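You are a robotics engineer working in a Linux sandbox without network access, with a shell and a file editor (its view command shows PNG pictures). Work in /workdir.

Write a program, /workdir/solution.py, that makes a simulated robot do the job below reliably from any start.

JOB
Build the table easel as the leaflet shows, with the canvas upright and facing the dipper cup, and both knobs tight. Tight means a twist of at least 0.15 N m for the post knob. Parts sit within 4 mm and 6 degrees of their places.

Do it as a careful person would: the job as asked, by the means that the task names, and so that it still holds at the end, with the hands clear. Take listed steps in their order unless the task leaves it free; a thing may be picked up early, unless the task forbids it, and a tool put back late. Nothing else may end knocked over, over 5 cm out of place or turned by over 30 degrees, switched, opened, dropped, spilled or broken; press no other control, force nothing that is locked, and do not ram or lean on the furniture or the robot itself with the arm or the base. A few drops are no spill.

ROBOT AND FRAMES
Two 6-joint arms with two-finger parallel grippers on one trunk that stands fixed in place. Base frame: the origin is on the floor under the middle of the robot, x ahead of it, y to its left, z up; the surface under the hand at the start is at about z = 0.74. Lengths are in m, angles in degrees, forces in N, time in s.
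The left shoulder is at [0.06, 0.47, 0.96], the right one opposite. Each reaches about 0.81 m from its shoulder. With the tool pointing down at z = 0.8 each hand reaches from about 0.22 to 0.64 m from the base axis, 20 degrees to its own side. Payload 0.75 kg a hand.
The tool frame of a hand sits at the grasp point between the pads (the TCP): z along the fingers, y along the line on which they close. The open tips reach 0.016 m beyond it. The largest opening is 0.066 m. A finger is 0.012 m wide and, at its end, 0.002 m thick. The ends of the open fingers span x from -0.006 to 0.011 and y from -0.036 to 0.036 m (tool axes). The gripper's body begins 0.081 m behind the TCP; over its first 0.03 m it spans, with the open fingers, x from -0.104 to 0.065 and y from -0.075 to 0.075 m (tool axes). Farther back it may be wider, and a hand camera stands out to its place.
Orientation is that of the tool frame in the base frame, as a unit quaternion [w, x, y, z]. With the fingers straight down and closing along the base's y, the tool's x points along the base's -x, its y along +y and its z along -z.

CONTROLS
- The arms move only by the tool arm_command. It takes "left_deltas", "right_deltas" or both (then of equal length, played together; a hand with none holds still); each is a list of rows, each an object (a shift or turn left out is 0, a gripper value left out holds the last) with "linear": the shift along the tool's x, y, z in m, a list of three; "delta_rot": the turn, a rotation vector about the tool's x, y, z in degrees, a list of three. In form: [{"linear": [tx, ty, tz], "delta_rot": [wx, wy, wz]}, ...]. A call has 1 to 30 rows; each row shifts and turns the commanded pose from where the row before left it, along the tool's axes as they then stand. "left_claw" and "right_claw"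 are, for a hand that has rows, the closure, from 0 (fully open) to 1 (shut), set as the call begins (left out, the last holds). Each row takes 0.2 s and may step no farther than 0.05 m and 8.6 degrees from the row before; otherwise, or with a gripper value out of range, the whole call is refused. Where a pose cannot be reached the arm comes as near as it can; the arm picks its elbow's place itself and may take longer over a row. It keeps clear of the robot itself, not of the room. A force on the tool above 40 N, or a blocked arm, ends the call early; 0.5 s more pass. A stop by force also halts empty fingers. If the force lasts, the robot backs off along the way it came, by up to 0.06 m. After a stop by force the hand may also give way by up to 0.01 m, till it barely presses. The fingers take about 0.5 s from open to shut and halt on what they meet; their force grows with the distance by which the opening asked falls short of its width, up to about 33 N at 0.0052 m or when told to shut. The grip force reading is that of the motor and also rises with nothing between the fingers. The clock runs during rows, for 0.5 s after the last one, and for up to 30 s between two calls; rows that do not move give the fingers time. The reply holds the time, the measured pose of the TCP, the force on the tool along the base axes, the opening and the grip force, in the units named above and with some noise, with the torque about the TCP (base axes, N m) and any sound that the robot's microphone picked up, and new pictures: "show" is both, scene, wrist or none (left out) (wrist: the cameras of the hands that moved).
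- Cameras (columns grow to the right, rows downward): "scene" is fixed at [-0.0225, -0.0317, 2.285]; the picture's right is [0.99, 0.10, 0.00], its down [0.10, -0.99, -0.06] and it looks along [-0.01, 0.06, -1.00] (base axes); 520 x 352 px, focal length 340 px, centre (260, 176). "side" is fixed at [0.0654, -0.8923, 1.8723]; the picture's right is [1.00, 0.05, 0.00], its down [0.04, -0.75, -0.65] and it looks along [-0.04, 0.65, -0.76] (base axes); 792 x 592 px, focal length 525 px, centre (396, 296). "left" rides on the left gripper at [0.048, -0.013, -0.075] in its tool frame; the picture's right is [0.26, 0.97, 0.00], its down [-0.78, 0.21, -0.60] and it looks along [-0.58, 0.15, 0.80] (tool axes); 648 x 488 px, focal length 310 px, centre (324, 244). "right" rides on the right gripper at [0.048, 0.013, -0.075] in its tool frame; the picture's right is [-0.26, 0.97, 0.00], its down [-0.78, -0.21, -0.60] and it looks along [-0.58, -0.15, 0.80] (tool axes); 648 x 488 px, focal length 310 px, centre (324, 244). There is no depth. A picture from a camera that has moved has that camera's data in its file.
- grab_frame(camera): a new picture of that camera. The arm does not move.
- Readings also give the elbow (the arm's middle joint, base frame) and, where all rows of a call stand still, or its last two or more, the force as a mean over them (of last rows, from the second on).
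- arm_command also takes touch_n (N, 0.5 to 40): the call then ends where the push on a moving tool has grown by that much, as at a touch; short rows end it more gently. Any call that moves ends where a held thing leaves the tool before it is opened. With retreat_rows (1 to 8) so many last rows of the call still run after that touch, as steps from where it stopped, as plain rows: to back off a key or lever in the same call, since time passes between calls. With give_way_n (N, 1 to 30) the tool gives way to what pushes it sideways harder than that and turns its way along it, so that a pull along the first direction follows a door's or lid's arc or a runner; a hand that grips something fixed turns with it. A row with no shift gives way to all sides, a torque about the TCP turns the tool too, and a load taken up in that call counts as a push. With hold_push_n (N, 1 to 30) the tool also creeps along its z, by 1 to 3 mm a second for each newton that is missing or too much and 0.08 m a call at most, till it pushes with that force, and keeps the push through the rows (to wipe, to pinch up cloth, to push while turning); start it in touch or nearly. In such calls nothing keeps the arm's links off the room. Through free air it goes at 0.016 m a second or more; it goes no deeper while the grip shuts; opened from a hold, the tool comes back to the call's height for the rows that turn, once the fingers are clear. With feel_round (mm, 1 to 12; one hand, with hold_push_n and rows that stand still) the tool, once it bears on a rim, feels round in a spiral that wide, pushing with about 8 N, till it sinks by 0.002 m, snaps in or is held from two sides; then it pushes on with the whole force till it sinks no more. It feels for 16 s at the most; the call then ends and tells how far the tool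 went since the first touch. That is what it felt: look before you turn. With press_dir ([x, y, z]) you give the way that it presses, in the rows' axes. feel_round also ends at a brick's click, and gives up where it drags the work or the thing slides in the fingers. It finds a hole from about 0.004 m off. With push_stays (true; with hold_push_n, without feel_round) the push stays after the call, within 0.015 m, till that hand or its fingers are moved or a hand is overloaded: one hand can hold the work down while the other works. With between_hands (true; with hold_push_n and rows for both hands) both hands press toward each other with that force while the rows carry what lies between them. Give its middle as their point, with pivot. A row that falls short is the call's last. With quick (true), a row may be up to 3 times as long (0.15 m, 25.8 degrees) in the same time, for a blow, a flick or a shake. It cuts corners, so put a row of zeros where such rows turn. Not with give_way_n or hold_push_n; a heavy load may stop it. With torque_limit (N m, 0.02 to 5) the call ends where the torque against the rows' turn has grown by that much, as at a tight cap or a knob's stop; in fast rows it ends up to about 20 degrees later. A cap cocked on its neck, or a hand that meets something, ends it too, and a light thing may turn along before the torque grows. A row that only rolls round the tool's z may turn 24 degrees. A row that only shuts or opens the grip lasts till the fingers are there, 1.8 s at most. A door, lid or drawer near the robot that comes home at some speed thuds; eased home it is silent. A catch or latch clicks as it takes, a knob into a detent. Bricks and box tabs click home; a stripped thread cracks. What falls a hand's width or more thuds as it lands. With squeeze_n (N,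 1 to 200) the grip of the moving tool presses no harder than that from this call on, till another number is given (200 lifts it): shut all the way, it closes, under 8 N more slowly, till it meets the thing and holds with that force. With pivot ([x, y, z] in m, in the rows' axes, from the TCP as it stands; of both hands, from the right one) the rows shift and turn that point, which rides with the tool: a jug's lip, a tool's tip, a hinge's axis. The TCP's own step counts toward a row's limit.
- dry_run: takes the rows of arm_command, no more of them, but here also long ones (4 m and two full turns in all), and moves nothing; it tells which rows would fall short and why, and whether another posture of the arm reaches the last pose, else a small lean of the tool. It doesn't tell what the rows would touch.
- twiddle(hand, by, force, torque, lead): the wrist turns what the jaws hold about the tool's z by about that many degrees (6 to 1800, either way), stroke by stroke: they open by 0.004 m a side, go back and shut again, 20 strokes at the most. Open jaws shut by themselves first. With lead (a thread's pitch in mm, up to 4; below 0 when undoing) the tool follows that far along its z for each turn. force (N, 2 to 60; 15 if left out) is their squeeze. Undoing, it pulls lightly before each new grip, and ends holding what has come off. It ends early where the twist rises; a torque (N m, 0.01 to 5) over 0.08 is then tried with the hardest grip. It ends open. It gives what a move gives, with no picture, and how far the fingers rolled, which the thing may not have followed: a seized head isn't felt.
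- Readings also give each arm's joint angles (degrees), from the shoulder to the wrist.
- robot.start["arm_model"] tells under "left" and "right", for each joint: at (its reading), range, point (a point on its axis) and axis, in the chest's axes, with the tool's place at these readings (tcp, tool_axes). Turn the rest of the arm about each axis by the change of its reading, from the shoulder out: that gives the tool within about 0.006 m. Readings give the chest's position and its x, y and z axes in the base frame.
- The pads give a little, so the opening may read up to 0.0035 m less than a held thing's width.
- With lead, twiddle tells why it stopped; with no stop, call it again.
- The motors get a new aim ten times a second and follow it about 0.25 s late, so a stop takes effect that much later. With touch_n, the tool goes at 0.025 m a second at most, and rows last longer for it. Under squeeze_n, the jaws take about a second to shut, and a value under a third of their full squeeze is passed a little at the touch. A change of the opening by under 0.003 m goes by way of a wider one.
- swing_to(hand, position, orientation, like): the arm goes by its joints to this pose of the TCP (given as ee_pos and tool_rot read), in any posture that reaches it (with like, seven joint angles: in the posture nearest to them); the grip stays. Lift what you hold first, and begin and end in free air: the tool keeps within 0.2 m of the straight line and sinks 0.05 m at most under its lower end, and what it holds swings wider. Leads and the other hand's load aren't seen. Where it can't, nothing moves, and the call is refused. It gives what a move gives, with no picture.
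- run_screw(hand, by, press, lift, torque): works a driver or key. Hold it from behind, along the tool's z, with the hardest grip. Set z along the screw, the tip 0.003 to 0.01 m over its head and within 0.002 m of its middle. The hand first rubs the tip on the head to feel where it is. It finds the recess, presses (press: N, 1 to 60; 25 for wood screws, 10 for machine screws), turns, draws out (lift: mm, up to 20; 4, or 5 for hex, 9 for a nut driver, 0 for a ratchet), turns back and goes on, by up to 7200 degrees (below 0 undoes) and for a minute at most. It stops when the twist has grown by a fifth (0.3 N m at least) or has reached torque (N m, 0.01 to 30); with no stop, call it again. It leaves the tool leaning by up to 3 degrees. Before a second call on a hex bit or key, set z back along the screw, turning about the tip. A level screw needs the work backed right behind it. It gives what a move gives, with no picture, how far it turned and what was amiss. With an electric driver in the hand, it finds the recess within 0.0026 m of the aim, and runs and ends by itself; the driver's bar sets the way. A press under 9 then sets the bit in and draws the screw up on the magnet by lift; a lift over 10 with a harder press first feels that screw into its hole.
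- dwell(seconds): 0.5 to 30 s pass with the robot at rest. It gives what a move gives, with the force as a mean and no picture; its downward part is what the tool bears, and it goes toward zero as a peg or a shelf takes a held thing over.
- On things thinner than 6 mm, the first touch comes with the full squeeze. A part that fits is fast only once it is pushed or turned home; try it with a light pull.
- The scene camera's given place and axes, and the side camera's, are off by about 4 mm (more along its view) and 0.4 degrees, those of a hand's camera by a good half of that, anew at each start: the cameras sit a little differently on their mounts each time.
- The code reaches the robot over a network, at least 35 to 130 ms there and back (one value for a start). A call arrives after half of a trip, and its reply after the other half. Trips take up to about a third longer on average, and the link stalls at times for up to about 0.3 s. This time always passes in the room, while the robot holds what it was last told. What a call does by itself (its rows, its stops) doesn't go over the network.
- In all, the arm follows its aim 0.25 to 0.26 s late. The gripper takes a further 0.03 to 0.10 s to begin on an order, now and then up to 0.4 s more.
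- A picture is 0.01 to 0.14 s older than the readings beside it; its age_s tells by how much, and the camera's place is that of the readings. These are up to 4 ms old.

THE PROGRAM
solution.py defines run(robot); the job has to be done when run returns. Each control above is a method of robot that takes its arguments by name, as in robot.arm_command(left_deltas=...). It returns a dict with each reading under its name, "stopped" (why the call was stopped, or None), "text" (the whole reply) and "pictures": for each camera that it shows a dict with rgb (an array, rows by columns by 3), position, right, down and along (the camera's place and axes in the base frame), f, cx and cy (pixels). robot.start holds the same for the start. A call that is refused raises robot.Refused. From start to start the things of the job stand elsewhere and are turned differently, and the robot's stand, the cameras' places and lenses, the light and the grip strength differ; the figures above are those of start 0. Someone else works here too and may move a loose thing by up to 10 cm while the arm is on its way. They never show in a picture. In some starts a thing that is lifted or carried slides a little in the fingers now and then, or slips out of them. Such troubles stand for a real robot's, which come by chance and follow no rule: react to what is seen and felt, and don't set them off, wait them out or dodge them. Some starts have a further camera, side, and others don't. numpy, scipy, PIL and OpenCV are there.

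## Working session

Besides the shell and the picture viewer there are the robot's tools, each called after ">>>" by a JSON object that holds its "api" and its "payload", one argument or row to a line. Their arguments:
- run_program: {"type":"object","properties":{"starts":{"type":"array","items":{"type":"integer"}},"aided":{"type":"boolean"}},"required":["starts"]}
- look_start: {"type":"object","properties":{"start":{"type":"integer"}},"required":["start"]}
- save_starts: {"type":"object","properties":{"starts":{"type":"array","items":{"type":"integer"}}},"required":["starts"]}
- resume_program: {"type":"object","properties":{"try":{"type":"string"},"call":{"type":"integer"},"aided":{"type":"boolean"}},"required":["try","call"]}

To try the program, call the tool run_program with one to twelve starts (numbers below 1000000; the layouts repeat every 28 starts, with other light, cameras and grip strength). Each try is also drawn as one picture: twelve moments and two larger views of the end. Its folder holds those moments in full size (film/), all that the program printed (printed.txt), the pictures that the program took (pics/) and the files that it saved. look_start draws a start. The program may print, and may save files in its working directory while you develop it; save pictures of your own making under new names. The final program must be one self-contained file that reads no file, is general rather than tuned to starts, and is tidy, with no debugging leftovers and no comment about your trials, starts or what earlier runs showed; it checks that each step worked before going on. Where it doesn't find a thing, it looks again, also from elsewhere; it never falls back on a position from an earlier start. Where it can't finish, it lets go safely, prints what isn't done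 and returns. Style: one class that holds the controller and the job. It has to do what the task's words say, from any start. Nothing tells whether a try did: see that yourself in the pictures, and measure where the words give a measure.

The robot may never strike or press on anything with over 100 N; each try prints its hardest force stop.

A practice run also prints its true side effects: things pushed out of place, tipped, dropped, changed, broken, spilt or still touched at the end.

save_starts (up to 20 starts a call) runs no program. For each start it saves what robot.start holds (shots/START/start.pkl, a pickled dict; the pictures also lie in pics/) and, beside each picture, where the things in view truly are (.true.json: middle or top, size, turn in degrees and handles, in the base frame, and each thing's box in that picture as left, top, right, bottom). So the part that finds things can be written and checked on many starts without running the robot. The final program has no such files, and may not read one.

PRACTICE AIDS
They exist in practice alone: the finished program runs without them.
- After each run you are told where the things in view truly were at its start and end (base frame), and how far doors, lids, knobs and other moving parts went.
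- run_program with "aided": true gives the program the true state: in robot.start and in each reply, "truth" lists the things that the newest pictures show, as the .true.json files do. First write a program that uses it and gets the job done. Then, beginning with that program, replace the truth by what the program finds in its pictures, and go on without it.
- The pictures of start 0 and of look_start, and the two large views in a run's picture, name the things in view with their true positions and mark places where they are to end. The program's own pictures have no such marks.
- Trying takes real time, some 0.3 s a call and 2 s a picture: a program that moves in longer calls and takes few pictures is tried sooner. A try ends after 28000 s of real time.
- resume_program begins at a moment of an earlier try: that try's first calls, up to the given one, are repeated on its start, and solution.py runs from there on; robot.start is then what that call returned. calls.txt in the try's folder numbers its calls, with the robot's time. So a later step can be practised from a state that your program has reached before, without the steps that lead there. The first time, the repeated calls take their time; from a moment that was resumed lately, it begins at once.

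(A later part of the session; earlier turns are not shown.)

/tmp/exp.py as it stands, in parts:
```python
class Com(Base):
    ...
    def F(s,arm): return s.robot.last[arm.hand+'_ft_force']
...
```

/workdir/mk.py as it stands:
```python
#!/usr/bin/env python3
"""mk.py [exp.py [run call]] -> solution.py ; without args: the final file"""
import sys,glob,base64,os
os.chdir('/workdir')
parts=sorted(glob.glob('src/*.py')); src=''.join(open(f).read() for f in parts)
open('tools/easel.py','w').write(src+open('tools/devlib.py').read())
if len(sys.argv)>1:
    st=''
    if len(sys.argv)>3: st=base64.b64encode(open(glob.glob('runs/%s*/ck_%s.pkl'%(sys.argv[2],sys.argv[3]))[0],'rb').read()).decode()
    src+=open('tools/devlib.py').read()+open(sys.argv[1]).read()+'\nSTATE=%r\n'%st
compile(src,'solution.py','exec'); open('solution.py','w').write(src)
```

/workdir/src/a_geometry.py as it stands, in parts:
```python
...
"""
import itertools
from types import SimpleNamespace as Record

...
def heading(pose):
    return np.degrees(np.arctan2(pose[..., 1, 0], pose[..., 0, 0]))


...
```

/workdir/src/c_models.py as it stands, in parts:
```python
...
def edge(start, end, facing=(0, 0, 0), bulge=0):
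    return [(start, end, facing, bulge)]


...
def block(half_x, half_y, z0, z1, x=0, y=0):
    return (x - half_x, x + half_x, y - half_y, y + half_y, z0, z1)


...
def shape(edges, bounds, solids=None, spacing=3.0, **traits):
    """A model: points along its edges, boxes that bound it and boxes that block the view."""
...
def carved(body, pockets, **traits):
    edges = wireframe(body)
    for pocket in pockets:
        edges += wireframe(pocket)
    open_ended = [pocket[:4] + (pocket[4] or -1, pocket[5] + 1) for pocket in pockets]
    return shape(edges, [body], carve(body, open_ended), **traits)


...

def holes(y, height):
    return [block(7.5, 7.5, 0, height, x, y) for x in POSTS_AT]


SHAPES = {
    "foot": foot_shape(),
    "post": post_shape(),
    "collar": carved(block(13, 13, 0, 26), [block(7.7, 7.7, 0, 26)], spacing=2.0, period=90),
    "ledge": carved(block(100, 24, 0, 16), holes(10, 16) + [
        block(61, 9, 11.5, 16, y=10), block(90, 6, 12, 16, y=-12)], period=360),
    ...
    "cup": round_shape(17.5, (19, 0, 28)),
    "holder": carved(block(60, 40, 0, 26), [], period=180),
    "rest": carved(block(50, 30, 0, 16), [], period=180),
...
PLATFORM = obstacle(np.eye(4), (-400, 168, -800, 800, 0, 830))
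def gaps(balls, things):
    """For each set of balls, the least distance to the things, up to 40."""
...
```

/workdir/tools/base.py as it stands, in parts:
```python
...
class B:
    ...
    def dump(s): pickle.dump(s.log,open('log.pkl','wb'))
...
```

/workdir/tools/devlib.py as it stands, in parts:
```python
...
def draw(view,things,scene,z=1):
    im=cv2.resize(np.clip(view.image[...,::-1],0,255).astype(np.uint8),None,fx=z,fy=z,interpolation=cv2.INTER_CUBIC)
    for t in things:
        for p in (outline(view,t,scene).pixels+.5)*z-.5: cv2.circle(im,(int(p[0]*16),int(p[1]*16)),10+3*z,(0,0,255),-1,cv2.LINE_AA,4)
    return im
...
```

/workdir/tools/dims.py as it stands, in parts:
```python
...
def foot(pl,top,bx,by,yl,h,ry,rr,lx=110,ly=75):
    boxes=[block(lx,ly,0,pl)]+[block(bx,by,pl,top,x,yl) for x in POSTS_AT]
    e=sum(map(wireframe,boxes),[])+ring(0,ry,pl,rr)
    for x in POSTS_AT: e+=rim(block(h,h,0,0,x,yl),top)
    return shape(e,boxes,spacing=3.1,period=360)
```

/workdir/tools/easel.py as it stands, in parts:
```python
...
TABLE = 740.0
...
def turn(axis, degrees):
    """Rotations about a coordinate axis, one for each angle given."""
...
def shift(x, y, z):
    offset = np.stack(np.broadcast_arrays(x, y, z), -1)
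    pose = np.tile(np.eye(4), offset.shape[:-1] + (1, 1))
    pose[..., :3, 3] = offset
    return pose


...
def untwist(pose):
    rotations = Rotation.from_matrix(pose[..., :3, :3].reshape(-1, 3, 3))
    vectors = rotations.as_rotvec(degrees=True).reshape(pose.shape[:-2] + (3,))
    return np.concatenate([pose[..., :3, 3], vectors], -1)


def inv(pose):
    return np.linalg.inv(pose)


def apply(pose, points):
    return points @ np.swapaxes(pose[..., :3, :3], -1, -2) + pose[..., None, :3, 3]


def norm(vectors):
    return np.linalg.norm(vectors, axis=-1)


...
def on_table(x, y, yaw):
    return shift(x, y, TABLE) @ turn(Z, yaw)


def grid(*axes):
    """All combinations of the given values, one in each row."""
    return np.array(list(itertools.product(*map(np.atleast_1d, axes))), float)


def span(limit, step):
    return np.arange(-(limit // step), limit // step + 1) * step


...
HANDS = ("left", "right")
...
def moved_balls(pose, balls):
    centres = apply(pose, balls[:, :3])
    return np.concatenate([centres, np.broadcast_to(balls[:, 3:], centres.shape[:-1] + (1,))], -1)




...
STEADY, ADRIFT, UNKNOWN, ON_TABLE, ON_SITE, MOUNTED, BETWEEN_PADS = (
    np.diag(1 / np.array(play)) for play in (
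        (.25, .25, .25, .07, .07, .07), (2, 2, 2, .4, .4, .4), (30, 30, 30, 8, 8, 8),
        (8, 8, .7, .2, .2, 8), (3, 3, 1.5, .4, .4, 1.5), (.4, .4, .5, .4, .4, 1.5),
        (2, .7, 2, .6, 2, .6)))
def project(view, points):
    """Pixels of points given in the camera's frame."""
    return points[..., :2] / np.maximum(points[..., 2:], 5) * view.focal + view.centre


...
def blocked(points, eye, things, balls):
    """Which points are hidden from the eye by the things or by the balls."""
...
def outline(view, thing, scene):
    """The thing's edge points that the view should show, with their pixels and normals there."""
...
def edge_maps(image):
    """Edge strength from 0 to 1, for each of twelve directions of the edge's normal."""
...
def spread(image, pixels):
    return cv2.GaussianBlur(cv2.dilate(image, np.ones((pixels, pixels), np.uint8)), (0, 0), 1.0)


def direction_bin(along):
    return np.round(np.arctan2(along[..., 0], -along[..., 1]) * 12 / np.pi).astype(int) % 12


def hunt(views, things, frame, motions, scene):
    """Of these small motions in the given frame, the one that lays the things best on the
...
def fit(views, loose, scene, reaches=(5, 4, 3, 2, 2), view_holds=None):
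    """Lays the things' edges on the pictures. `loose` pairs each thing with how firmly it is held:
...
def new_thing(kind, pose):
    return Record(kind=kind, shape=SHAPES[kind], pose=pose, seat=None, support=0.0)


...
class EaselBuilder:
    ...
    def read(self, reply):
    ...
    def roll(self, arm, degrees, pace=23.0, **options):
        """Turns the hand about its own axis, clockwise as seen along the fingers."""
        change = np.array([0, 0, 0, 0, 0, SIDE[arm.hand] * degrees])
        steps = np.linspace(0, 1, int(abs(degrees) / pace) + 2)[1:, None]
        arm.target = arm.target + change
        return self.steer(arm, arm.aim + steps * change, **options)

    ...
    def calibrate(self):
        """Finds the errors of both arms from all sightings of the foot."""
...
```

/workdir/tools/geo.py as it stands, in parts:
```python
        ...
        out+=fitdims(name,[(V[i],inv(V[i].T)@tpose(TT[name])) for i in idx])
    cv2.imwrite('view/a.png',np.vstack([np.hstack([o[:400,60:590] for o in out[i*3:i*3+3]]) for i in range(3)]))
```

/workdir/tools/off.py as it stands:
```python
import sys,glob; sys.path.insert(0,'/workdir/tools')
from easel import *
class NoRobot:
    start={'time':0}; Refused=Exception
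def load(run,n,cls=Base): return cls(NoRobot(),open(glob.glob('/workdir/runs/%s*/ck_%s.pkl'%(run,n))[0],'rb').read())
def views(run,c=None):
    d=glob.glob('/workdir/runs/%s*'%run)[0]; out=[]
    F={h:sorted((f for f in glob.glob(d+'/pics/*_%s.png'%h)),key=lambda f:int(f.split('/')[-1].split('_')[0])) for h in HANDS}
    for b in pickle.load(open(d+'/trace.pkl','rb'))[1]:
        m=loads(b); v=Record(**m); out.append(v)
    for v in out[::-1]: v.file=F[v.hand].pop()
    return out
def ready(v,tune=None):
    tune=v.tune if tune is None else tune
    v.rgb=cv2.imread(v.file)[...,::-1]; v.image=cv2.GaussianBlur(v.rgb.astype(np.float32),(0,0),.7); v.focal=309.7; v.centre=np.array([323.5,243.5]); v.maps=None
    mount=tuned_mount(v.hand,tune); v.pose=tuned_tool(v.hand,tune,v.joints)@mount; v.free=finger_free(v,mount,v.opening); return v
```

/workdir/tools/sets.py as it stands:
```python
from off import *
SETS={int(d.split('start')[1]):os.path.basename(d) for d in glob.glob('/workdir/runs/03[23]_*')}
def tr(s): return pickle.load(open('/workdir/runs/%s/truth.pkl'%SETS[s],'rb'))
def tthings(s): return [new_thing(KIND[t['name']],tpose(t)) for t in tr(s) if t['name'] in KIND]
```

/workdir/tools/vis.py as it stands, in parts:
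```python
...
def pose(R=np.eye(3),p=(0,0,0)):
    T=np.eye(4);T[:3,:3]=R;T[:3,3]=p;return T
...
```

```bash
cd /workdir && python3 - <<'E'
import re
p='src/c_models.py'; s=open(p).read()
s=s.replace('''def holes(y, height):''','''def leaflet_shape():
    """A sheet that leans back on its stand, filled out with steps."""
    corners = [(-210, -96, 1), (210, -96, 1), (210, 39, 265), (-210, 39, 265)]
    edges = sum((edge(corners[i - 1], corners[i]) for i in range(4)), [])
    steps = np.array([(-210, 210, -97 + 17 * i, 97, 0, 33.3 * (i + 1)) for i in range(8)])
    return shape(edges, steps, steps + (2, -2, 20, -45, 0, -2), spacing=8.0, period=360)


def holes(y, height):''')
s=s.replace('''    "holder": carved(''','''    "leaflet": leaflet_shape(),
    "holder": carved(''')
open(p,'w').write(s)
p='tools/devlib.py'; s=open(p).read()
s=s.replace("KIND={","KIND={'leaflet':'leaflet',")
open(p,'w').write(s)
E
cat > src/d_xsearch.py <<'E'
# ---------------------------------------------------------------- searching the table

CELL = 2.0
CELLS = np.stack(np.meshgrid(np.arange(150, 830, CELL), np.arange(-620, 620, CELL), indexing="ij"), -1)
UPRIGHT = 12


def edge_mosaic(views, level):
    """How well the views agree on an edge at each cell of a level plane: a map for each of twelve
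    level directions and one for upright edges."""
    spots = np.dstack([CELLS, np.full(CELLS.shape[:2], TABLE + level)]).astype(np.float32)
    total = np.zeros((13,) + spots.shape[:2], np.float32)
    count = np.full(spots.shape[:2], 0.15, np.float32)
    for view in views:
        pixels = project(view, apply(inv(view.pose).astype(np.float32), spots)).astype(np.float32)
        free = cv2.erode(cv2.remap(view.free.astype(np.uint8), pixels, None, cv2.INTER_NEAREST),
                         np.ones((3, 3), np.uint8))
        rays = spots - view.pose[:3, 3].astype(np.float32)
        weight = free * np.clip((650 - norm(rays)) / 250, 0, 1)
        x, y, width, height = cv2.boundingRect((weight > 0).astype(np.uint8))
        if width and height:
            part = np.s_[..., y:y + height, x:x + width]
            rays = rays[part[1:]]
            maps = np.array([spread(m, 2) for m in
                             edge_maps(cv2.remap(view.image, pixels[part[1:]], None, cv2.INTER_LINEAR))])
            maps -= 0.5 * np.roll(maps, 6, axis=0)
            radial = np.take_along_axis(maps, direction_bin(rays[None, ..., 1::-1]), 0)
            total[part] += np.concatenate([maps, radial]) * weight[part]
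            count[part] += weight[part]
    return total / count


def template(model, lying):
    """Points of a model that show from above when it lies this way, with directions and weights."""
    thing = Record(shape=model, pose=lying)
    points, along = apply(lying, model.points), model.along @ lying[:3, :3].T
    shown = np.mean([~blocked(points, np.array([x, y, 900]), [thing], [])
                     for x, y in grid((-250, 250), (-250, 250))], axis=0)
    level = (abs(along[:, 2]) < 0.1) & (shown > 0.6) & ~model.facing.any(1) & (model.bulge == 0)
    upright = (abs(along[:, 2]) > 0.99) & (points[:, 2] > 40) & (model.bulge == 0)
    weight = np.sqrt(model.weight) * (level + 0.5 * upright)
    picks = np.searchsorted(np.cumsum(weight), np.linspace(0, weight.sum(), 82)[1:-1])
    return points[picks], along[picks]


def likely_poses(mosaic, model, lying, count):
    """The poses at which a model that lies this way fits the table's edge mosaics best."""
    points, along = template(model, lying)
    reach = norm(points[:, :2]).max()
    period = model.period if lying[2, 2] > 0.9 else 360
    yaws = np.arange(0, period, min(15, np.degrees(4 / reach)))
    border = int(reach / CELL) + 1
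    rows, columns = CELLS.shape[:2]
    levels = [6 * round(z / 6) if z < 40 else 24 * round(z / 24) for z in points[:, 2]]
    maps = {z: np.pad(mosaic(z), ((0, 0), (border, border), (border, border))) for z in set(levels)}
    best, best_yaw = np.zeros((2, rows, columns), np.float32)
    for yaw in yaws:
        offsets = np.round(apply(turn(Z, yaw), points) / CELL).astype(int) + border
        ways = np.where(abs(along[:, 2]) > 0.9, UPRIGHT, direction_bin(apply(turn(Z, yaw), along)[:, 1::-1]))
        merit = np.zeros_like(best)
        for z, way, (i, j, _) in zip(levels, ways, offsets):
            merit += maps[z][way, i:i + rows, j:j + columns]
        best_yaw[merit > best] = yaw
        best = np.maximum(best, merit)
    peaks = np.argwhere((best == cv2.dilate(best, np.ones((9, 9), np.uint8))) & (best > 0))
    peaks = peaks[np.argsort(-best[tuple(peaks.T)])[:count]]
    return [(best[i, j] / len(points), on_table(*CELLS[i, j], best_yaw[i, j]) @ lying) for i, j in peaks]
E
./mk.py; cat > /tmp/a.py <<'E'
from sets import *
import functools
for s in map(int,sys.argv[1:]):
    V=[ready(v) for v in views(SETS[s])]; F=[t for t in tthings(s) if t.kind=='foot'][0]
    for i in (2,3,6,7):
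        v=V[i]; t0=time.time()
        C=likely_poses(functools.cache(lambda z:edge_mosaic([v],z)),SHAPES['foot'],np.eye(4),3); o=''
        for m,P in C:
            f=new_thing('foot',P); fit([v],[(f,UNKNOWN)],[],(8,6,4,3,2,2)); e=untwist(inv(F.pose)@f.pose)
            o+=' | %.2f sup %.2f/%3.0f d %3.0f %3.0f'%(m,f.support,f.shown,norm(e[:3]),norm(e[3:]))
        print(s,i,o,'%.1fs'%(time.time()-t0))
E
./py /tmp/a.py 0 1 3 4 5
```

```text
0 2  | 0.50 sup 0.47/139 d  30   8 | 0.39 sup 0.31/175 d  36   6 | 0.39 sup 0.49/113 d  68 173 2.3s
0 3  | 0.72 sup 0.89/149 d  14   6 | 0.47 sup 0.67/149 d  52 174 | 0.29 sup 0.24/149 d  43   6 1.9s
0 6  | 0.56 sup 0.96/163 d  20   4 | 0.41 sup 0.87/141 d  50 177 | 0.36 sup 0.27/153 d  39 177 2.1s
0 7  | 0.70 sup 0.96/155 d  11   4 | 0.44 sup 0.71/148 d  48 177 | 0.31 sup 0.35/130 d  57  92 2.1s
1 2  | 0.37 sup 0.44/114 d 258 175 | 0.33 sup 0.96/ 61 d  14   2 | 0.32 sup 0.47/ 77 d  15   8 2.1s
1 3  | 0.72 sup 0.89/144 d  16   2 | 0.49 sup 0.62/145 d  46 179 | 0.28 sup 0.34/125 d  64   4 1.9s
1 6  | 0.29 sup 0.93/ 66 d  13   4 | 0.29 sup 0.30/138 d 249  92 | 0.29 sup 0.29/116 d 332  10 1.9s
1 7  | 0.54 sup 0.88/133 d  18   3 | 0.34 sup 0.47/138 d  64 173 | 0.33 sup 0.31/150 d  49   4 1.9s
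3 2  | 0.65 sup 0.95/158 d   9   2 | 0.46 sup 0.70/151 d  45 178 | 0.39 sup 0.39/170 d  24 178 1.9s
3 3  | 0.70 sup 0.92/158 d   9   2 | 0.51 sup 0.66/158 d  43 178 | 0.41 sup 0.38/157 d  20 178 2.0s
3 6  | 0.53 sup 0.83/167 d  14   2 | 0.41 sup 0.69/149 d  51 179 | 0.30 sup 0.32/129 d  51  90 1.9s
3 7  | 0.56 sup 0.88/157 d  17   3 | 0.40 sup 0.65/155 d  50 180 | 0.30 sup 0.19/143 d  19   6 1.7s
4 2  | 0.29 sup 0.20/170 d 300   5 | 0.25 sup 0.28/168 d 308   7 | 0.24 sup 0.27/ 97 d 300  89 1.7s
4 3  | 0.66 sup 0.96/131 d   6   2 | 0.43 sup 0.70/140 d  45 179 | 0.29 sup 0.20/136 d  43   2 1.9s
4 6  | 0.29 sup 0.38/122 d 342  80 | 0.29 sup 0.37/108 d 332   7 | 0.29 sup 0.46/114 d 373 165 2.2s
4 7  | 0.56 sup 0.93/134 d  17   2 | 0.39 sup 0.67/144 d  55 180 | 0.31 sup 0.28/146 d  48   4 1.8s
5 2  | 0.28 sup 0.27/118 d 254 174 | 0.28 sup 0.25/158 d 124  98 | 0.26 sup 0.37/ 80 d 286 102 1.7s
5 3  | 0.69 sup 0.81/150 d  12   2 | 0.45 sup 0.51/137 d  40 179 | 0.34 sup 0.31/139 d 168  19 1.8s
5 6  | 0.29 sup 0.81/ 74 d  14   2 | 0.27 sup 0.27/152 d 184   7 | 0.27 sup 0.21/127 d 143   4 2.0s
5 7  | 0.69 sup 0.87/146 d  14   3 | 0.48 sup 0.64/152 d  53 180 | 0.33 sup 0.29/136 d  71  82 1.8s
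```

```bash
cd /workdir && cat > /tmp/a.py <<'E'
from sets import *
import functools
class C(Base):
    def __init__(s):
        s.arms={h:Record(hand=h,tune=np.zeros(18),load=None) for h in HANDS}; s.things=[]; s.steps=[]; s.sightings=[]
def sight(c,v,f):
    c.sightings.append(Record(hand=v.hand,joints=v.joints,group=0,foot=c.foot.pose,seen=inv(v.pose)@f.pose,trust=np.linalg.cholesky(inv(f.doubt)).T))
out={}
for s in map(int,sys.argv[1:]):
    V=views(SETS[s]); F=[t for t in tthings(s) if t.kind=='foot'][0]; c=C(); c.foot=None; t0=time.time()
    for i in (3,7):
        v=ready(V[i]); m,P=likely_poses(functools.cache(lambda z:edge_mosaic([v],z)),SHAPES['foot'],np.eye(4),1)[0]
        f=new_thing('foot',P); c.foot=c.foot or new_thing('foot',P); fit([v],[(f,UNKNOWN)],[],(8,6,4,3,2,2)); sight(c,v,f)
    c.calibrate(); o=''
    for i in range(8,22):
        v=ready(V[i],c.arms[V[i].hand].tune); f=new_thing('foot',c.foot.pose)
        f.pose=hunt([v],[f],v.pose,grid(0,0,0,span(6,.5),span(6,.5),span(6,2)),[])@f.pose
        fit([v],[(f,UNKNOWN)],[],(8,6,4,3,2,2)); o+=' %2.0f/%.0f'%(f.support*100,untwist(inv(f.pose)@c.foot.pose)[3:].__abs__().max())
        if f.support>.6 and f.shown>60: sight(c,v,f)
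    r=c.calibrate(); print(s,o,'| res',np.sort(r)[[len(r)//2,-2,-1]].round(1),untwist(inv(F.pose)@c.foot.pose)[[0,1,5]],'%.0fs'%(time.time()-t0))
    pickle.dump({h:a.tune for h,a in c.arms.items()},open('runs/%s/tune.pkl'%SETS[s],'wb'))
E
./py /tmp/a.py 0 1 3 4 5 7 10 11 > /tmp/o1 & ./py /tmp/a.py 13 18 19 20 22 23 26 27 >/tmp/o2; wait; cat /tmp/o1 /tmp/o2
```

```text
0  92/1 96/1 86/1 96/1 97/1 93/1 88/1 92/1 89/1 91/1 88/1 89/1 93/1 91/1 | res [ 1.2 10.5 11.3] [ 2.7  -9.9  -0.31] 10s
1  89/0 90/1 93/1 90/1 92/1 87/1 94/1 89/2 81/1 92/2 86/2 97/1 94/3 91/3 | res [1.1 8.3 8.6] [ 3.25 -0.17  0.31] 11s
3  92/0 95/1 94/0 90/1 96/2 95/1 95/1 88/0 84/1 88/2 83/1 85/1 83/1 79/1 | res [1.1 2.1 2.3] [ 6.49  0.92 -0.38] 10s
4  92/0 83/0 96/1 95/1 95/1 93/1 96/1 90/1 94/2 95/2 98/0 93/2 93/2 97/2 | res [1.1 5.2 6.5] [-0.52 -4.48 -0.36] 10s
5  82/1 84/1 91/1 77/1 79/1 85/2 87/1 89/1 95/1 83/1 85/1 85/1 80/1 80/1 | res [1.2 6.5 7.2] [-3.66  2.03  0.12] 10s
7  88/4 87/2 91/3 83/4 86/3 84/3 89/3 80/2 79/1 85/2 81/1 83/2 92/2 85/1 | res [ 1.1  8.9 10.5] [-1.15 -1.98  0.04] 10s
10  89/1 91/1 85/1 83/2 90/2 86/2 83/3 85/1 73/2 92/2 93/1 84/2 78/2 89/2 | res [1.2 8.5 8.6] [-0.46 -3.44 -0.82] 11s
11  85/1 85/2 81/2 87/2 89/2 96/2 89/2 88/1 87/1 85/1 88/1 84/1 92/2 87/1 | res [ 0.9  9.5 10.8] [-8.39 -4.25  0.79] 11s
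13  96/1 93/1 94/1 93/1 95/1 90/1 92/1 85/0 92/1 91/1 95/1 95/0 94/1 89/1 | res [ 1.4  9.5 10. ] [-3.42 -0.87  0.68] 10s
18  97/2 97/5 94/6 92/6 89/5 93/2 93/5 22/12 20/12  8/7  0/0 21/10 19/11 24/6 | res [ 1.4 19.  24.6] [ 56.23 -94.5  -12.98] 10s
19  89/0 82/0 80/0 88/0 90/1 81/1 82/0 89/1 83/1 86/1 82/3 82/2 90/2 90/2 | res [1.1 8.3 9. ] [-0.19 -6.03 -0.12] 10s
20  92/2 96/1 97/2 96/1 93/2 93/2 93/1 93/2 94/2 96/2 92/2 97/2 94/2 91/2 | res [1.5 8.  8.2] [-0.01 -2.78  1.17] 10s
22  90/8 36/9 36/5 35/5 45/8 21/5 25/8 15/10 16/11 17/5 38/9 63/7 14/7 18/15 | res [10. 10. 21.] [  5.23 -35.22  16.39] 11s
23  93/1 83/1 88/1 86/1 83/1 83/0 82/1 91/1 97/1 96/2 93/2 95/2 97/1 97/1 | res [1.1 7.7 7.8] [ 5.94 -5.3   0.58] 10s
26  91/1 85/1 94/2 95/2 90/1 89/1 82/1 95/0 98/1 92/1 98/0 94/1 98/1 93/1 | res [1.1 7.2 7.6] [-3.14 -1.17 -0.8 ] 10s
27  77/1 90/1 92/1 87/0 85/1 89/1 85/0 93/1 93/2 92/1 93/1 95/2 88/2 89/2 | res [1.4 8.9 9.1] [4.9  3.74 0.87] 11s
```

```bash
cd /workdir && sed -i 's/    for i in (3,7):/    for i in (3,7) if s not in (18,22) else (3,15):/; s/foot=c.foot.pose,seen/foot=c.sightings[0].foot if c.sightings else c.foot.pose,seen/' /tmp/a.py; ./py /tmp/a.py 0 1 3 4 5 7 10 11 > /tmp/o1 & ./py /tmp/a.py 13 18 19 20 22 23 26 27 >/tmp/o2; wait; cat /tmp/o1 /tmp/o2 | cut -d'|' -f2; cp /tmp/a.py tools/calib_sets.py
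cat >> tools/sets.py <<'E'
def tviews(s):
    T=pickle.load(open('/workdir/runs/%s/tune.pkl'%SETS[s],'rb')); return [ready(v,T[v.hand]) for v in views(SETS[s])]
E
cat > /tmp/b.py <<'E'
from sets import *
import functools
for s in map(int,sys.argv[1:]):
    V=tviews(s); T=tthings(s); t0=time.time(); M=functools.cache(lambda z:edge_mosaic(V,z)); o=''
    for k in ('leaflet','foot','post','canvas','ledge','clamp','rail','collar','cup','knob'):
        C=likely_poses(M,SHAPES[k],np.eye(4) if k not in('post','canvas') else shift(0,0,6),12); o+=' |'+k[:4]
        right=[any(norm(P[:2,3]-t.pose[:2,3])<22 for t in T if t.kind==k) for m,P in C]
        o+=''.join(' %d:%.0f'%(i,C[i][0]*100) for i in range(len(C)) if right[i])+' x%.0f'%(100*max([C[i][0] for i in range(len(C)) if not right[i]]))
    print(s,o,'%.0fs'%(time.time()-t0))
    if s==4: cv2.imwrite('view/a.png',np.hstack([np.clip(M(z)[:12].max(0)*255,0,255).T[::-1] for z in (0,18,24,96)]+[np.clip(M(120)[12]*255,0,255).T[::-1]]))
E
./py /tmp/b.py 0 1 3 5 7 10 11 > /tmp/o1 & ./py /tmp/b.py 13 18 19 20 22 23 26 27 4 >/tmp/o2; wait; cat /tmp/o1 /tmp/o2
```

```text
 res [1.1 1.6 2. ] [-0.59 -8.62 -0.35] 12s
 res [0.9 1.4 1.6] [ 2.87  1.58 -0.33] 11s
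 res [1.  1.4 1.4] [ 5.28 -0.47 -0.99] 12s
 res [0.9 1.6 1.6] [-0.59 -1.56  0.34] 11s
 res [1.  1.3 1.7] [-1.67  1.68 -0.55] 11s
 res [1.1 1.7 8.2] [-0.94  1.86 -0.65] 11s
 res [1.  1.4 1.5] [ 0.76 -3.39  0.16] 11s
 res [0.7 1.1 1.2] [-5.33 -3.25  0.4 ] 11s
 res [1.2 1.7 1.9] [-2.9   1.06  0.08] 11s
 res [1.2 1.7 2.3] [ 5.6  -3.88 -0.61] 12s
 res [0.9 1.1 2. ] [ 1.11 -2.23 -0.38] 12s
 res [1.1 1.7 1.7] [-0.44 -0.27 -0.29] 10s
 res [0.9 1.5 1.6] [-2.35  5.25 -0.77] 11s
 res [1.  2.  2.1] [ 4.95 -3.22 -0.28] 10s
 res [0.9 1.6 1.9] [-3.66  0.04 -0.35] 11s
 res [1.2 2.4 2.5] [4.82 3.17 0.41] 11s
0  |leaf x62 |foot 0:85 x59 |post 0:60 1:58 x43 |canv 0:77 9:46 x56 |ledg 0:80 3:55 x63 |clam 1:78 3:61 x81 |rail 0:73 x63 |coll 0:80 1:71 x54 |cup 0:82 x69 |knob 0:68 1:68 x53 26s
1  |leaf x62 |foot 0:83 x54 |post 0:61 1:60 2:52 x44 |canv 0:75 1:55 8:47 x51 |ledg 0:79 x59 |clam 1:76 3:64 x81 |rail 0:74 x57 |coll 0:79 1:75 5:49 7:46 x55 |cup 0:85 x70 |knob 0:69 1:67 x48 26s
3  |leaf x59 |foot 0:84 x57 |post 0:62 1:62 x47 |canv 0:80 x57 |ledg 0:82 x56 |clam 1:78 x79 |rail 0:75 x61 |coll 0:78 1:78 x57 |cup 0:87 x71 |knob 0:66 1:61 x52 26s
5  |leaf x55 |foot 0:84 x54 |post 0:60 1:56 x38 |canv 0:76 x54 |ledg 0:80 x59 |clam 0:83 2:62 x80 |rail 0:71 x64 |coll 0:78 1:78 x54 |cup 0:85 x71 |knob 0:66 1:65 x51 28s
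7  |leaf x60 |foot 0:82 x59 |post 0:64 1:60 x43 |canv 0:75 x53 |ledg 0:83 1:62 x57 |clam 1:80 x82 |rail 0:76 5:47 x64 |coll 0:79 1:76 x55 |cup 0:84 x70 |knob 0:68 1:61 x51 32s
10  |leaf x85 |foot 0:83 x53 |post 0:60 1:60 x42 |canv 0:76 1:62 x49 |ledg 0:84 1:66 x57 |clam 1:79 4:57 5:55 x83 |rail 0:74 x63 |coll 0:81 1:79 x59 |cup 0:79 x73 |knob 0:67 1:62 x54 33s
11  |leaf x82 |foot 0:83 x54 |post 0:63 1:62 x41 |canv 0:73 1:59 x52 |ledg 0:81 1:60 x59 |clam 1:71 x81 |rail 0:74 x59 |coll 0:79 1:64 x54 |cup 0:82 x68 |knob 0:63 1:62 x47 31s
13  |leaf x86 |foot 0:85 x59 |post 0:64 1:61 x54 |canv 0:80 x57 |ledg 0:80 x52 |clam 1:79 3:62 x81 |rail 0:75 x64 |coll 0:81 1:71 x57 |cup 0:84 x67 |knob 0:69 2:53 x57 26s
18  |leaf x80 |foot 0:84 x55 |post 0:62 1:57 x40 |canv 0:76 x54 |ledg 0:76 1:57 x55 |clam 1:75 x76 |rail 0:74 x59 |coll 0:79 1:77 x55 |cup 0:78 x74 |knob 0:66 1:63 x55 27s
19  |leaf x80 |foot 0:83 x51 |post 0:61 1:58 x40 |canv 0:73 x54 |ledg 0:78 4:54 x60 |clam 0:77 4:59 x75 |rail 0:76 x59 |coll 0:80 1:72 x57 |cup 0:83 x68 |knob 0:69 1:62 x54 27s
20  |leaf x58 |foot 0:83 x63 |post 0:64 1:61 x42 |canv 0:76 x51 |ledg 0:82 2:60 x60 |clam 0:81 3:62 4:58 x80 |rail 0:66 x64 |coll 0:80 1:69 x52 |cup 0:83 x71 |knob 0:67 1:66 x46 29s
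22  |leaf x64 |foot 0:83 x56 |post 0:62 1:58 2:58 3:57 x41 |canv 0:74 x54 |ledg 0:81 x60 |clam 1:69 3:55 x81 |rail 0:64 x64 |coll 0:81 1:80 x55 |cup 0:81 x74 |knob 0:65 1:59 x52 33s
23  |leaf x64 |foot 0:83 x55 |post 0:60 1:59 x44 |canv 0:76 x51 |ledg 0:79 1:55 x53 |clam 1:77 x77 |rail 0:74 x62 |coll 0:83 1:74 x57 |cup 0:74 x70 |knob 0:66 1:62 x52 33s
26  |leaf x56 |foot 0:84 x59 |post 0:64 1:61 x45 |canv 0:70 1:58 x54 |ledg 0:81 1:58 x54 |clam 0:80 4:59 x79 |rail 0:75 x63 |coll 0:79 1:76 x56 |cup 0:86 x66 |knob 0:67 1:66 x46 30s
27  |leaf x62 |foot 0:85 x55 |post 0:64 1:60 x42 |canv 0:70 1:57 x52 |ledg 0:79 1:56 x54 |clam 0:78 2:64 5:56 x75 |rail 0:72 x61 |coll 0:79 1:77 x55 |cup 0:84 x71 |knob 0:67 1:65 x47 33s
4  |leaf x76 |foot 0:84 x56 |post 0:61 1:59 x45 |canv 0:78 x56 |ledg 0:78 1:60 x54 |clam 1:73 2:64 x76 |rail 0:73 x58 |coll 0:75 1:74 5:48 x55 |cup 0:83 x69 |knob 0:69 1:65 x53 32s[ WARN:0@274.296] global loadsave.cpp:1063 imwrite_ Unsupported depth image for selected encoder is fallbacked to CV_8U.
```

View /workdir/view/a.png

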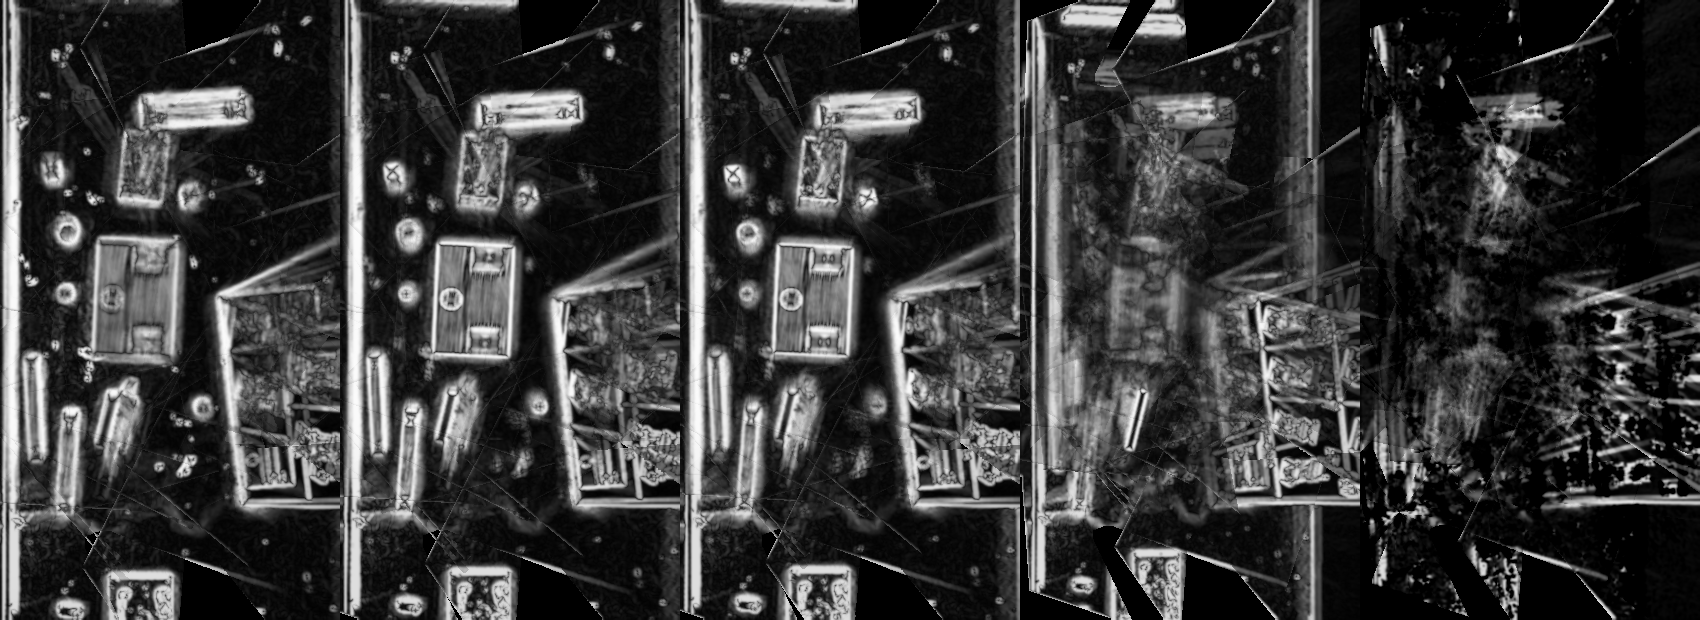

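```bash
cd /workdir && cat > /tmp/b.py <<'E'
from sets import *
ims=[]
for s,idx in ((4,(6,4,8)),(3,(6,5,2))):
    V=tviews(s); T=tthings(s); L=[t for t in T if t.kind=='leaflet'][0]; P=L.pose
    fit(V,[(L,UNKNOWN)],T,(12,8,6,4,3,2)); print(untwist(inv(P)@L.pose),L.support,L.shown)
    ims.append(np.hstack([cv2.resize(draw(V[i],T,T),None,fx=.8,fy=.8) for i in idx]))
cv2.imwrite('view/a.png',np.vstack(ims))
E
./py /tmp/b.py
```

```text
[-0.39 -0.33 -0.06 -2.28  0.12  0.1 ] 0.9328414100143491 136.41057932868108
[ 8.16 -1.16 -0.92 -3.08  0.02 -0.24] 0.8964600128133474 161.37791476837268
```

View /workdir/view/a.png

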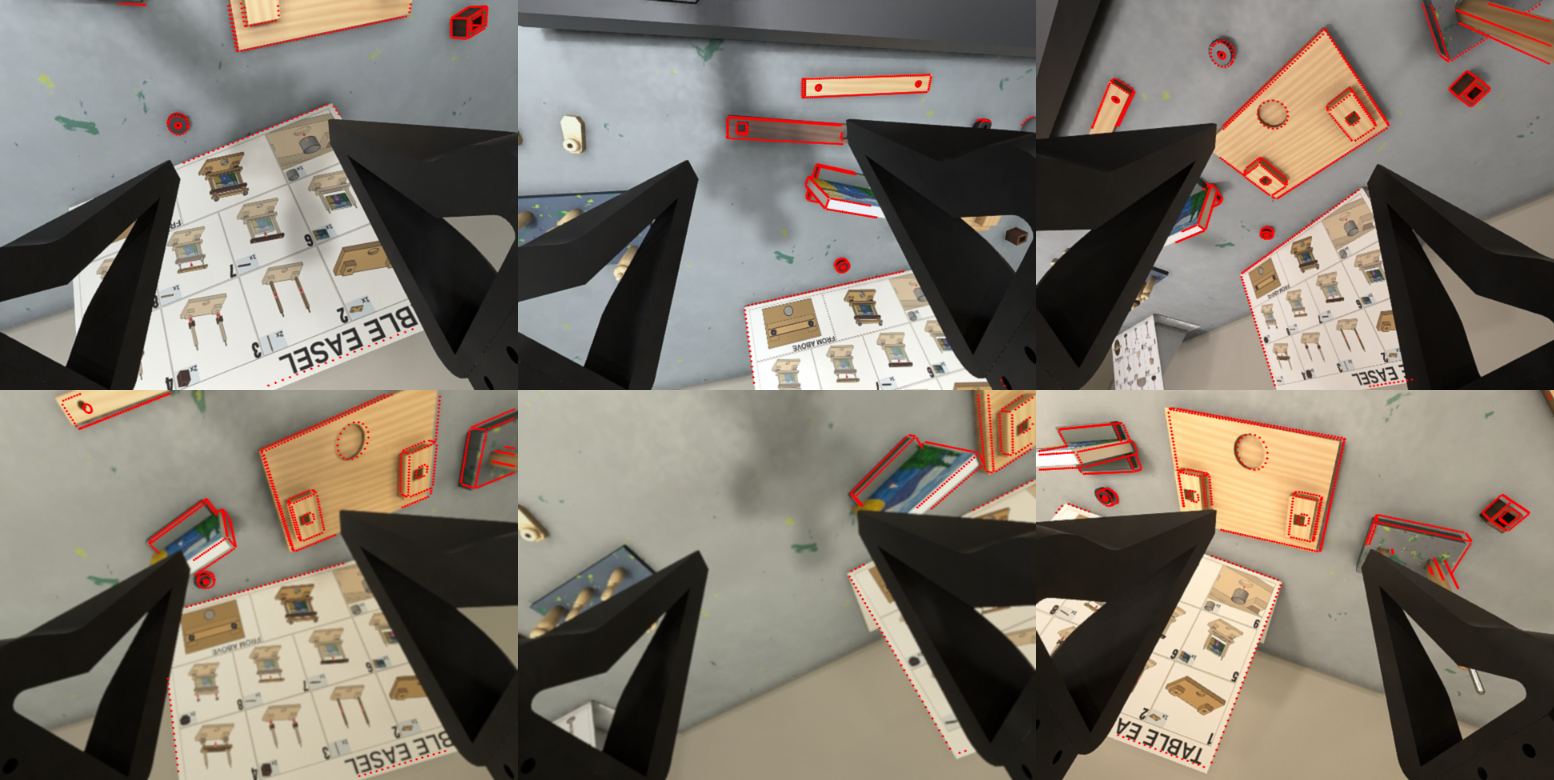

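```bash
cd /workdir && python3 - <<'E'
p='src/c_models.py'; s=open(p).read()
s=s.replace('(210, 39, 265), (-210, 39, 265)','(210, 57, 265), (-210, 57, 265)').replace('-97 + 17 * i','-97 + 19 * i').replace('(2, -2, 20, -45, 0, -2)','(2, -2, 22, -36, 0, -2)')
open(p,'w').write(s)
p='src/a_geometry.py'; s=open(p).read()
s=s.replace('import itertools\n','import functools\nimport itertools\n')
open(p,'w').write(s)
p='src/d_xsearch.py'; s=open(p).read()
s+='''

def resting(pose):
    """How firmly the table holds a thing at this pose."""
    return ON_TABLE @ block_diag(pose[:3, :3], pose[:3, :3])


def best_views(views, thing, scene, count=6):
    return sorted(views, key=lambda view: -outline(view, thing, scene).weight.sum())[:count]


def colour_of(views, thing, points, scene):
    """The colour at these points of a thing, in proportion to the middling colour of each picture."""
    points, colours = apply(thing.pose, points), []
    for view in views:
        pixels = project(view, apply(inv(view.pose), points)).round().astype(int)
        shown = ((pixels >= 0) & (pixels < view.free.shape[::-1])).all(1)
        shown &= ~blocked(points, view.pose[:3, 3], scene + [thing], view.balls)
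        at = tuple(pixels[shown].T[::-1])
        colours.append(view.image[at][view.free[at]] / np.median(view.image[view.free][::17], axis=0))
    return np.vstack(colours)
'''
open(p,'w').write(s)
E
./mk.py; cat > /tmp/b.py <<'E'
from sets import *
for s in map(int,sys.argv[1:]):
    V=tviews(s); T=tthings(s); t0=time.time(); M=functools.cache(lambda z:edge_mosaic(V,z)); o=''; found=[]
    for k,n in (('leaflet',1),('foot',1),('post',2),('canvas',1),('ledge',1),('rail',1),('clamp',1),('collar',2),('cup',1),('knob',2)):
        C=likely_poses(M,SHAPES[k],np.eye(4) if k not in('post','canvas') else shift(0,0,6),25); R=[]; o+=' |'+k[:4]
        for m,P in C:
          for flip in ((0,180) if k in('leaflet','ledge') else (0,)):
            if k=='leaflet' and flip: P=P@shift(0,-192,0)
            t=new_thing(k,P@turn(Z,flip))
            if gaps(moved_balls(t.pose,t.shape.balls),found+[PLATFORM])<-3 or len(R)>=n+4: continue
            if k=='leaflet': t.pose=hunt(V,[t],t.pose,grid(span(100,3),0,0,0,0,0),found)@t.pose
            fit(best_views(V,t,found),[(t,resting(t.pose))],found,(5,4,3,2)); t.m=m; R.append(t)
        R.sort(key=lambda t:-t.m*t.support); keep=[]
        for t in R:
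            if gaps(moved_balls(t.pose,t.shape.balls),keep)<-3: continue
            ok=any(norm(t.pose[:2,3]-u.pose[:2,3])<15 and (k in('cup','knob','canvas') or abs((heading(inv(u.pose)@t.pose)+t.shape.period/2)%t.shape.period-t.shape.period/2)<8) for u in T if u.kind==k)
            if len(keep)<=n: o+=' %s%.0f*%.0f'%('' if ok else 'X' if len(keep)<n else 'x',t.m*100,t.support*100)
            if k in('rail','clamp') and not keep: o+='(%.2f)'%np.median(colour_of(V,t,grid(span(60,10),span(6,6),t.shape.size[2]),found)[:,1])
            if k=='canvas' and not keep:
                for y in(-8.2,8.2):
                    c=colour_of(V,t,grid(span(50,10),y,range(20,81,10)),found); o+='(%d %.2f)'%(len(c),np.mean(np.log(c[:,2]/c[:,0]+.01)>.3) if len(c) else -1)
            keep.append(t)
        found+=keep[:n]
    print(s,o,'%.0fs'%(time.time()-t0),flush=True)
E
./py /tmp/b.py 0 1 3 5 7 10 11 4 > /tmp/o1 & ./py /tmp/b.py 13 18 19 20 22 23 26 27 >/tmp/o2; wait; cat /tmp/o1 /tmp/o2
```

```text
0  |leaf 66*77 x64*31 |foot 85*93 x33*16 |post 60*67 58*50 x43*32 |canv 77*84(0 -1.00)(789 0.55) x54*22 |ledg 80*91 |rail 72*98(1.26) x58*45 |clam 78*86(0.76) x53*24 |coll 80*96 70*94 x50*34 |cup 80*82 x40*28 |knob 68*99 68*98 x38*54 40s
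1  |leaf 68*87 |foot 83*92 x34*21 |post 61*74 61*63 50*41 |canv 74*86(551 0.57)(84 0.00) x55*47 |ledg 79*94 |rail 74*95(1.31) x57*56 |clam 76*96(0.81) x43*21 |coll 79*95 76*93 x45*30 |cup 85*82 x35*39 |knob 68*96 66*96 x36*55 37s
3  |leaf X57*62 |foot 84*85 x38*35 |post 61*63 X61*46 x48*39 |canv 81*91(755 0.50)(96 0.00) x55*21 |ledg 82*91 x45*30 |rail X42*31(0.56) x39*33 |clam X42*29(1.28) x42*20 |coll 78*96 X45*52 x49*41 |cup X53*47 x42*36 |knob 61*90 X31*56 x35*45 35s
5  |leaf 68*81 x64*44 |foot 85*83 |post 56*51 58*46 x38*30 |canv 76*80(0 -1.00)(590 0.51) x49*21 |ledg 80*82 x59*43 |rail 70*95(1.25) x64*56 |clam 82*85(0.63) x49*31 |coll 79*94 78*90 x43*27 |cup 85*75 x37*19 |knob 66*91 64*87 x43*23 38s
7  |leaf X61*44 |foot X59*63 x31*27 |post 64*65 60*65 x43*14 |canv 76*86(0 -1.00)(775 0.58) x50*32 |ledg X50*34 x44*24 |rail X46*24(0.69) x36*19 |clam X43*21(0.90) |coll 79*95 75*91 x46*49 |cup 84*76 x46*38 |knob 67*92 X44*45 x28*34 41s
10  |leaf 74*79 x66*12 |foot 83*87 |post 59*63 60*59 x39*36 |canv 75*81(0 -1.00)(422 0.64) 62*42 |ledg 84*63 |rail 74*94(1.37) x61*49 |clam 79*87(0.74) x49*37 |coll 81*91 79*91 x40*31 |cup 77*75 x48*19 |knob 61*85 66*78 x26*29 38s
11  |leaf X59*44 |foot 83*87 x30*22 |post 63*65 62*57 x40*34 |canv 73*81(0 -1.00)(564 0.61) x59*44 |ledg 80*90 |rail X52*52(0.78) x44*36 |clam X49*34(0.69) |coll 78*95 64*90 x41*36 |cup X46*36 x36*41 |knob X27*36 X29*33 x35*26 33s
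4  |leaf X64*37 |foot X56*71 x33*31 |post 61*77 60*65 x44*28 |canv 78*90(65 0.00)(529 0.44) x52*34 |ledg 78*94 |rail X58*62(0.60) |clam X40*31(1.24) x37*12 |coll 75*97 75*95 x46*38 |cup X48*42 x48*40 |knob 65*96 X53*67 x43*60 40s
13  |leaf 65*81 x62*42 |foot 86*91 |post 63*66 63*51 x54*30 |canv 81*87(406 0.48)(246 0.00) x57*25 |ledg 79*90 x52*25 |rail 75*97(1.32) x59*43 |clam 79*92(0.70) x36*32 |coll 81*94 70*97 x45*45 |cup 84*77 x42*34 |knob 68*93 53*67 x56*55 39s
18  |leaf 73*85 |foot 84*91 |post 62*56 57*59 x39*28 |canv 75*80(0 -1.00)(574 0.54) x54*29 |ledg 76*92 |rail 74*96(1.31) x56*42 |clam 75*89(0.73) x34*14 |coll 79*92 77*91 x48*47 |cup 79*76 x53*36 |knob 66*92 64*87 x41*65 36s
19  |leaf 68*75 x68*41 |foot 83*87 x30*26 |post 61*60 57*60 x38*28 |canv 73*84(548 0.52)(76 0.00) x48*24 |ledg 78*88 x60*32 |rail 76*95(1.25) x58*47 |clam 77*81(0.81) x43*25 |coll 81*92 73*93 x47*46 |cup 82*77 x51*45 |knob 69*94 62*92 x45*54 35s
20  |leaf X61*42 |foot X63*72 x33*38 |post 61*72 64*63 x40*37 |canv 76*89(0 -1.00)(868 0.55) x51*36 |ledg X46*33 |rail X64*52(0.57) x39*41 |clam X41*38(1.19) |coll 73*93 X49*49 x47*49 |cup 82*83 x44*60 |knob 67*89 X44*39 x34*50 36s
22  |leaf X57*50 |foot X34*37 x27*19 |post 58*49 62*45 x58*47 |canv 74*89(602 0.46)(0 -1.00) x49*32 |ledg 81*93 |rail X41*25(1.20) x32*16 |clam |coll 81*93 80*93 x49*40 |cup 80*82 x72*56 |knob 65*85 61*82 x45*57 40s
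23  |leaf 69*91 |foot 83*94 |post 59*54 60*53 x44*31 |canv 75*90(598 0.54)(59 0.00) x51*33 |ledg 79*93 |rail 74*93(1.34) x58*39 |clam 77*90(0.80) x40*14 |coll 83*92 74*87 x48*38 |cup 74*80 x41*34 |knob 66*94 63*96 x44*32 36s
26  |leaf X61*42 |foot X39*40 x28*30 |post 65*75 61*67 x45*36 |canv 69*77(418 0.61)(0 -1.00) x58*53 |ledg X52*50 |rail X37*40(0.62) x36*18 |clam X41*28(1.08) x41*18 |coll 80*96 72*96 x42*33 |cup X67*56 x35*42 |knob 66*97 X29*39 33s
27  |leaf 79*78 x79*41 |foot 85*89 |post 61*67 64*64 x42*22 |canv 71*82(0 -1.00)(652 0.59) x58*43 |ledg 79*90 |rail 72*96(1.42) x57*49 |clam 78*94(0.65) x45*32 |coll 80*91 76*92 x44*28 |cup 83*76 x44*39 |knob 65*93 66*89 x43*39 42s
```

```bash
cd /workdir && python3 - <<'E'
p='src/c_models.py'; s=open(p).read()
s=s.replace('''carved(block(60, 40, 0, 26), [], period=180)''','''carved(block(60, 40, 0, 26), [block(8, 8, 6, 26, x) for x in (-35, 35)], period=180)''')
open(p,'w').write(s)
p='src/d_xsearch.py'; s=open(p).read()
s=s.replace('''    peaks = np.argwhere((best == cv2.dilate(best, np.ones((9, 9), np.uint8))) & (best > 0))
''','''    apart = 9 + 2 * int(reach / 25)
    peaks = np.argwhere((best == cv2.dilate(best, np.ones((apart, apart), np.uint8))) & (best > 0))
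''')
open(p,'w').write(s)
E
./mk.py; cat > /tmp/b.py <<'E'
from sets import *
for s in map(int,sys.argv[1:]):
    V=tviews(s); T=tthings(s); t0=time.time(); M=functools.cache(lambda z:edge_mosaic(V,z)); o=''; found=[t for t in T if t.kind not in('leaflet','holder','post','rest','knob')]
    for k,n in (('holder',1),('leaflet',1)):
        C=likely_poses(M,SHAPES[k],np.eye(4),300); R=[]; o+=' |'+k[:4]
        for i,(m,P) in enumerate(C):
            t=new_thing(k,P)
            if len(R)>=n+5 or gaps(moved_balls(t.pose,t.shape.balls),found+[PLATFORM])<-3: continue
            if k=='leaflet': t.pose=hunt(V,[t],t.pose,grid(span(100,3),0,0,0,0,0),found)@t.pose
            fit(best_views(V,t,found),[(t,resting(t.pose))],found,(5,4,3,2)); t.m=m; t.i=i; R.append(t)
        R.sort(key=lambda t:-t.m*t.support); keep=[]
        for t in R:
            ok=any(norm(t.pose[:2,3]-u.pose[:2,3])<15 and (k in('cup','knob','canvas') or abs((heading(inv(u.pose)@t.pose)+t.shape.period/2)%t.shape.period-t.shape.period/2)<8) for u in T if u.kind==k)
            if len(keep)<=n+1: o+=' %s%.0f*%.0f#%d'%('' if ok else 'X' if len(keep)<n else 'x',t.m*100,t.support*100,t.i)
            keep.append(t)
        found+=keep[:n]
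        if k=='holder':
            for x in (-35,35):
                t=new_thing('post',keep[0].pose@shift(x,0,6)); P=t.pose; found.append(t); fit(best_views(V,t,found),[(t,resting(t.pose))],found,(4,3,2)); o+=' p%.2f %s'%(t.support,untwist(inv(P)@t.pose)[[0,1,5]].round(1))
    print(s,o,'%.0fs'%(time.time()-t0),flush=True)
E
./py /tmp/b.py 0 1 3 5 7 10 11 4 > /tmp/o1 & ./py /tmp/b.py 13 18 19 20 22 23 26 27 >/tmp/o2; wait; cat /tmp/o1 /tmp/o2
```

```text
0  |hold 59*73#0 x35*50#13 x36*41#10 p0.81 [-0.2  0.1  2.1] p0.77 [-0.   0.1  0.1] |leaf 66*76#0 x21*20#69 x21*15#68 13s
1  |hold 52*69#0 x40*50#2 x31*35#14 p0.80 [-0.6  0.5  0.8] p0.78 [-0.4  0.2  0.3] |leaf 63*87#3 x32*30#31 x24*23#50 12s
3  |hold 58*70#0 x39*26#4 x33*27#11 p0.75 [-0.3  0.1  0.2] p0.70 [-0.3  0.3  0.3] |leaf 47*88#13 x32*13#66 x32*13#63 11s
5  |hold 55*62#0 x34*23#6 x33*17#9 p0.64 [-0.3 -0.4 -0.5] p0.57 [ 0.1 -0.4  1.1] |leaf 68*81#0 x41*47#25 x23*16#77 11s
7  |hold 55*60#0 x32*26#15 x34*24#12 p0.74 [-0.1  0.3  0.7] p0.72 [-0.   0.3  0.8] |leaf 50*45#15 x33*19#40 x27*22#54 11s
10  |hold 58*60#0 x36*24#8 x31*21#20 p0.70 [-0.3 -0.3 -0.8] p0.67 [-0.4 -0.   0.6] |leaf 75*77#0 x30*45#38 x23*18#59 11s
11  |hold 54*62#0 x37*22#6 x29*22#22 p0.74 [0.2 0.1 0.6] p0.74 [ 0.2 -0.1  0.4] |leaf 54*70#7 x28*32#34 x29*21#30 11s
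4  |hold 54*66#0 x48*38#1 x38*27#8 p0.87 [-0.1  0.4 -0.7] p0.75 [-0.1  0.4 -0.3] |leaf 60*65#4 x45*28#10 x45*20#13 10s
13  |hold 58*70#0 x49*43#1 x34*30#12 p0.71 [0.2 0.1 0.5] p0.81 [0.2 0.2 1. ] |leaf 67*74#1 x42*18#13 x27*22#39 13s
18  |hold 54*71#0 x42*41#3 x47*37#1 p0.72 [0.  0.4 0. ] p0.74 [ 0.1  0.2 -0.5] |leaf 72*71#0 x27*23#43 x27*16#42 11s
19  |hold 50*64#0 x49*33#1 x33*28#8 p0.66 [-0.2  0.  -0.3] p0.80 [ 0.4 -0.4 -0.8] |leaf 67*72#3 x33*21#26 x33*16#24 10s
20  |hold 56*70#0 x43*44#2 x42*35#3 p0.78 [-0.5  1.  -1.1] p0.73 [-0.3  0.5 -0.9] |leaf 46*89#20 x48*47#10 x45*48#24 11s
22  |hold 54*73#0 x38*32#4 x36*28#12 p0.62 [-0.2  0.6  0.7] p0.70 [ 0.3 -0.2  0.5] |leaf 44*69#16 x33*33#40 x35*19#36 11s
23  |hold 54*65#0 x46*35#1 x42*38#3 p0.67 [-0.2  0.2  1. ] p0.67 [-0.5  0.1 -1. ] |leaf 72*76#0 x25*17#59 x25*16#60 12s
26  |hold 57*71#0 x32*42#17 x34*32#11 p0.84 [-0.5  0.6 -0.6] p0.87 [-0.1  0.4 -1.2] |leaf 44*71#17 x25*44#84 x24*33#87 10s
27  |hold 54*69#0 x39*38#4 x34*37#9 p0.74 [ 0.  -0.5  1.2] p0.73 [ 0.4 -0.3  0.4] |leaf 74*78#0 x35*49#31 x23*26#83 11s
```

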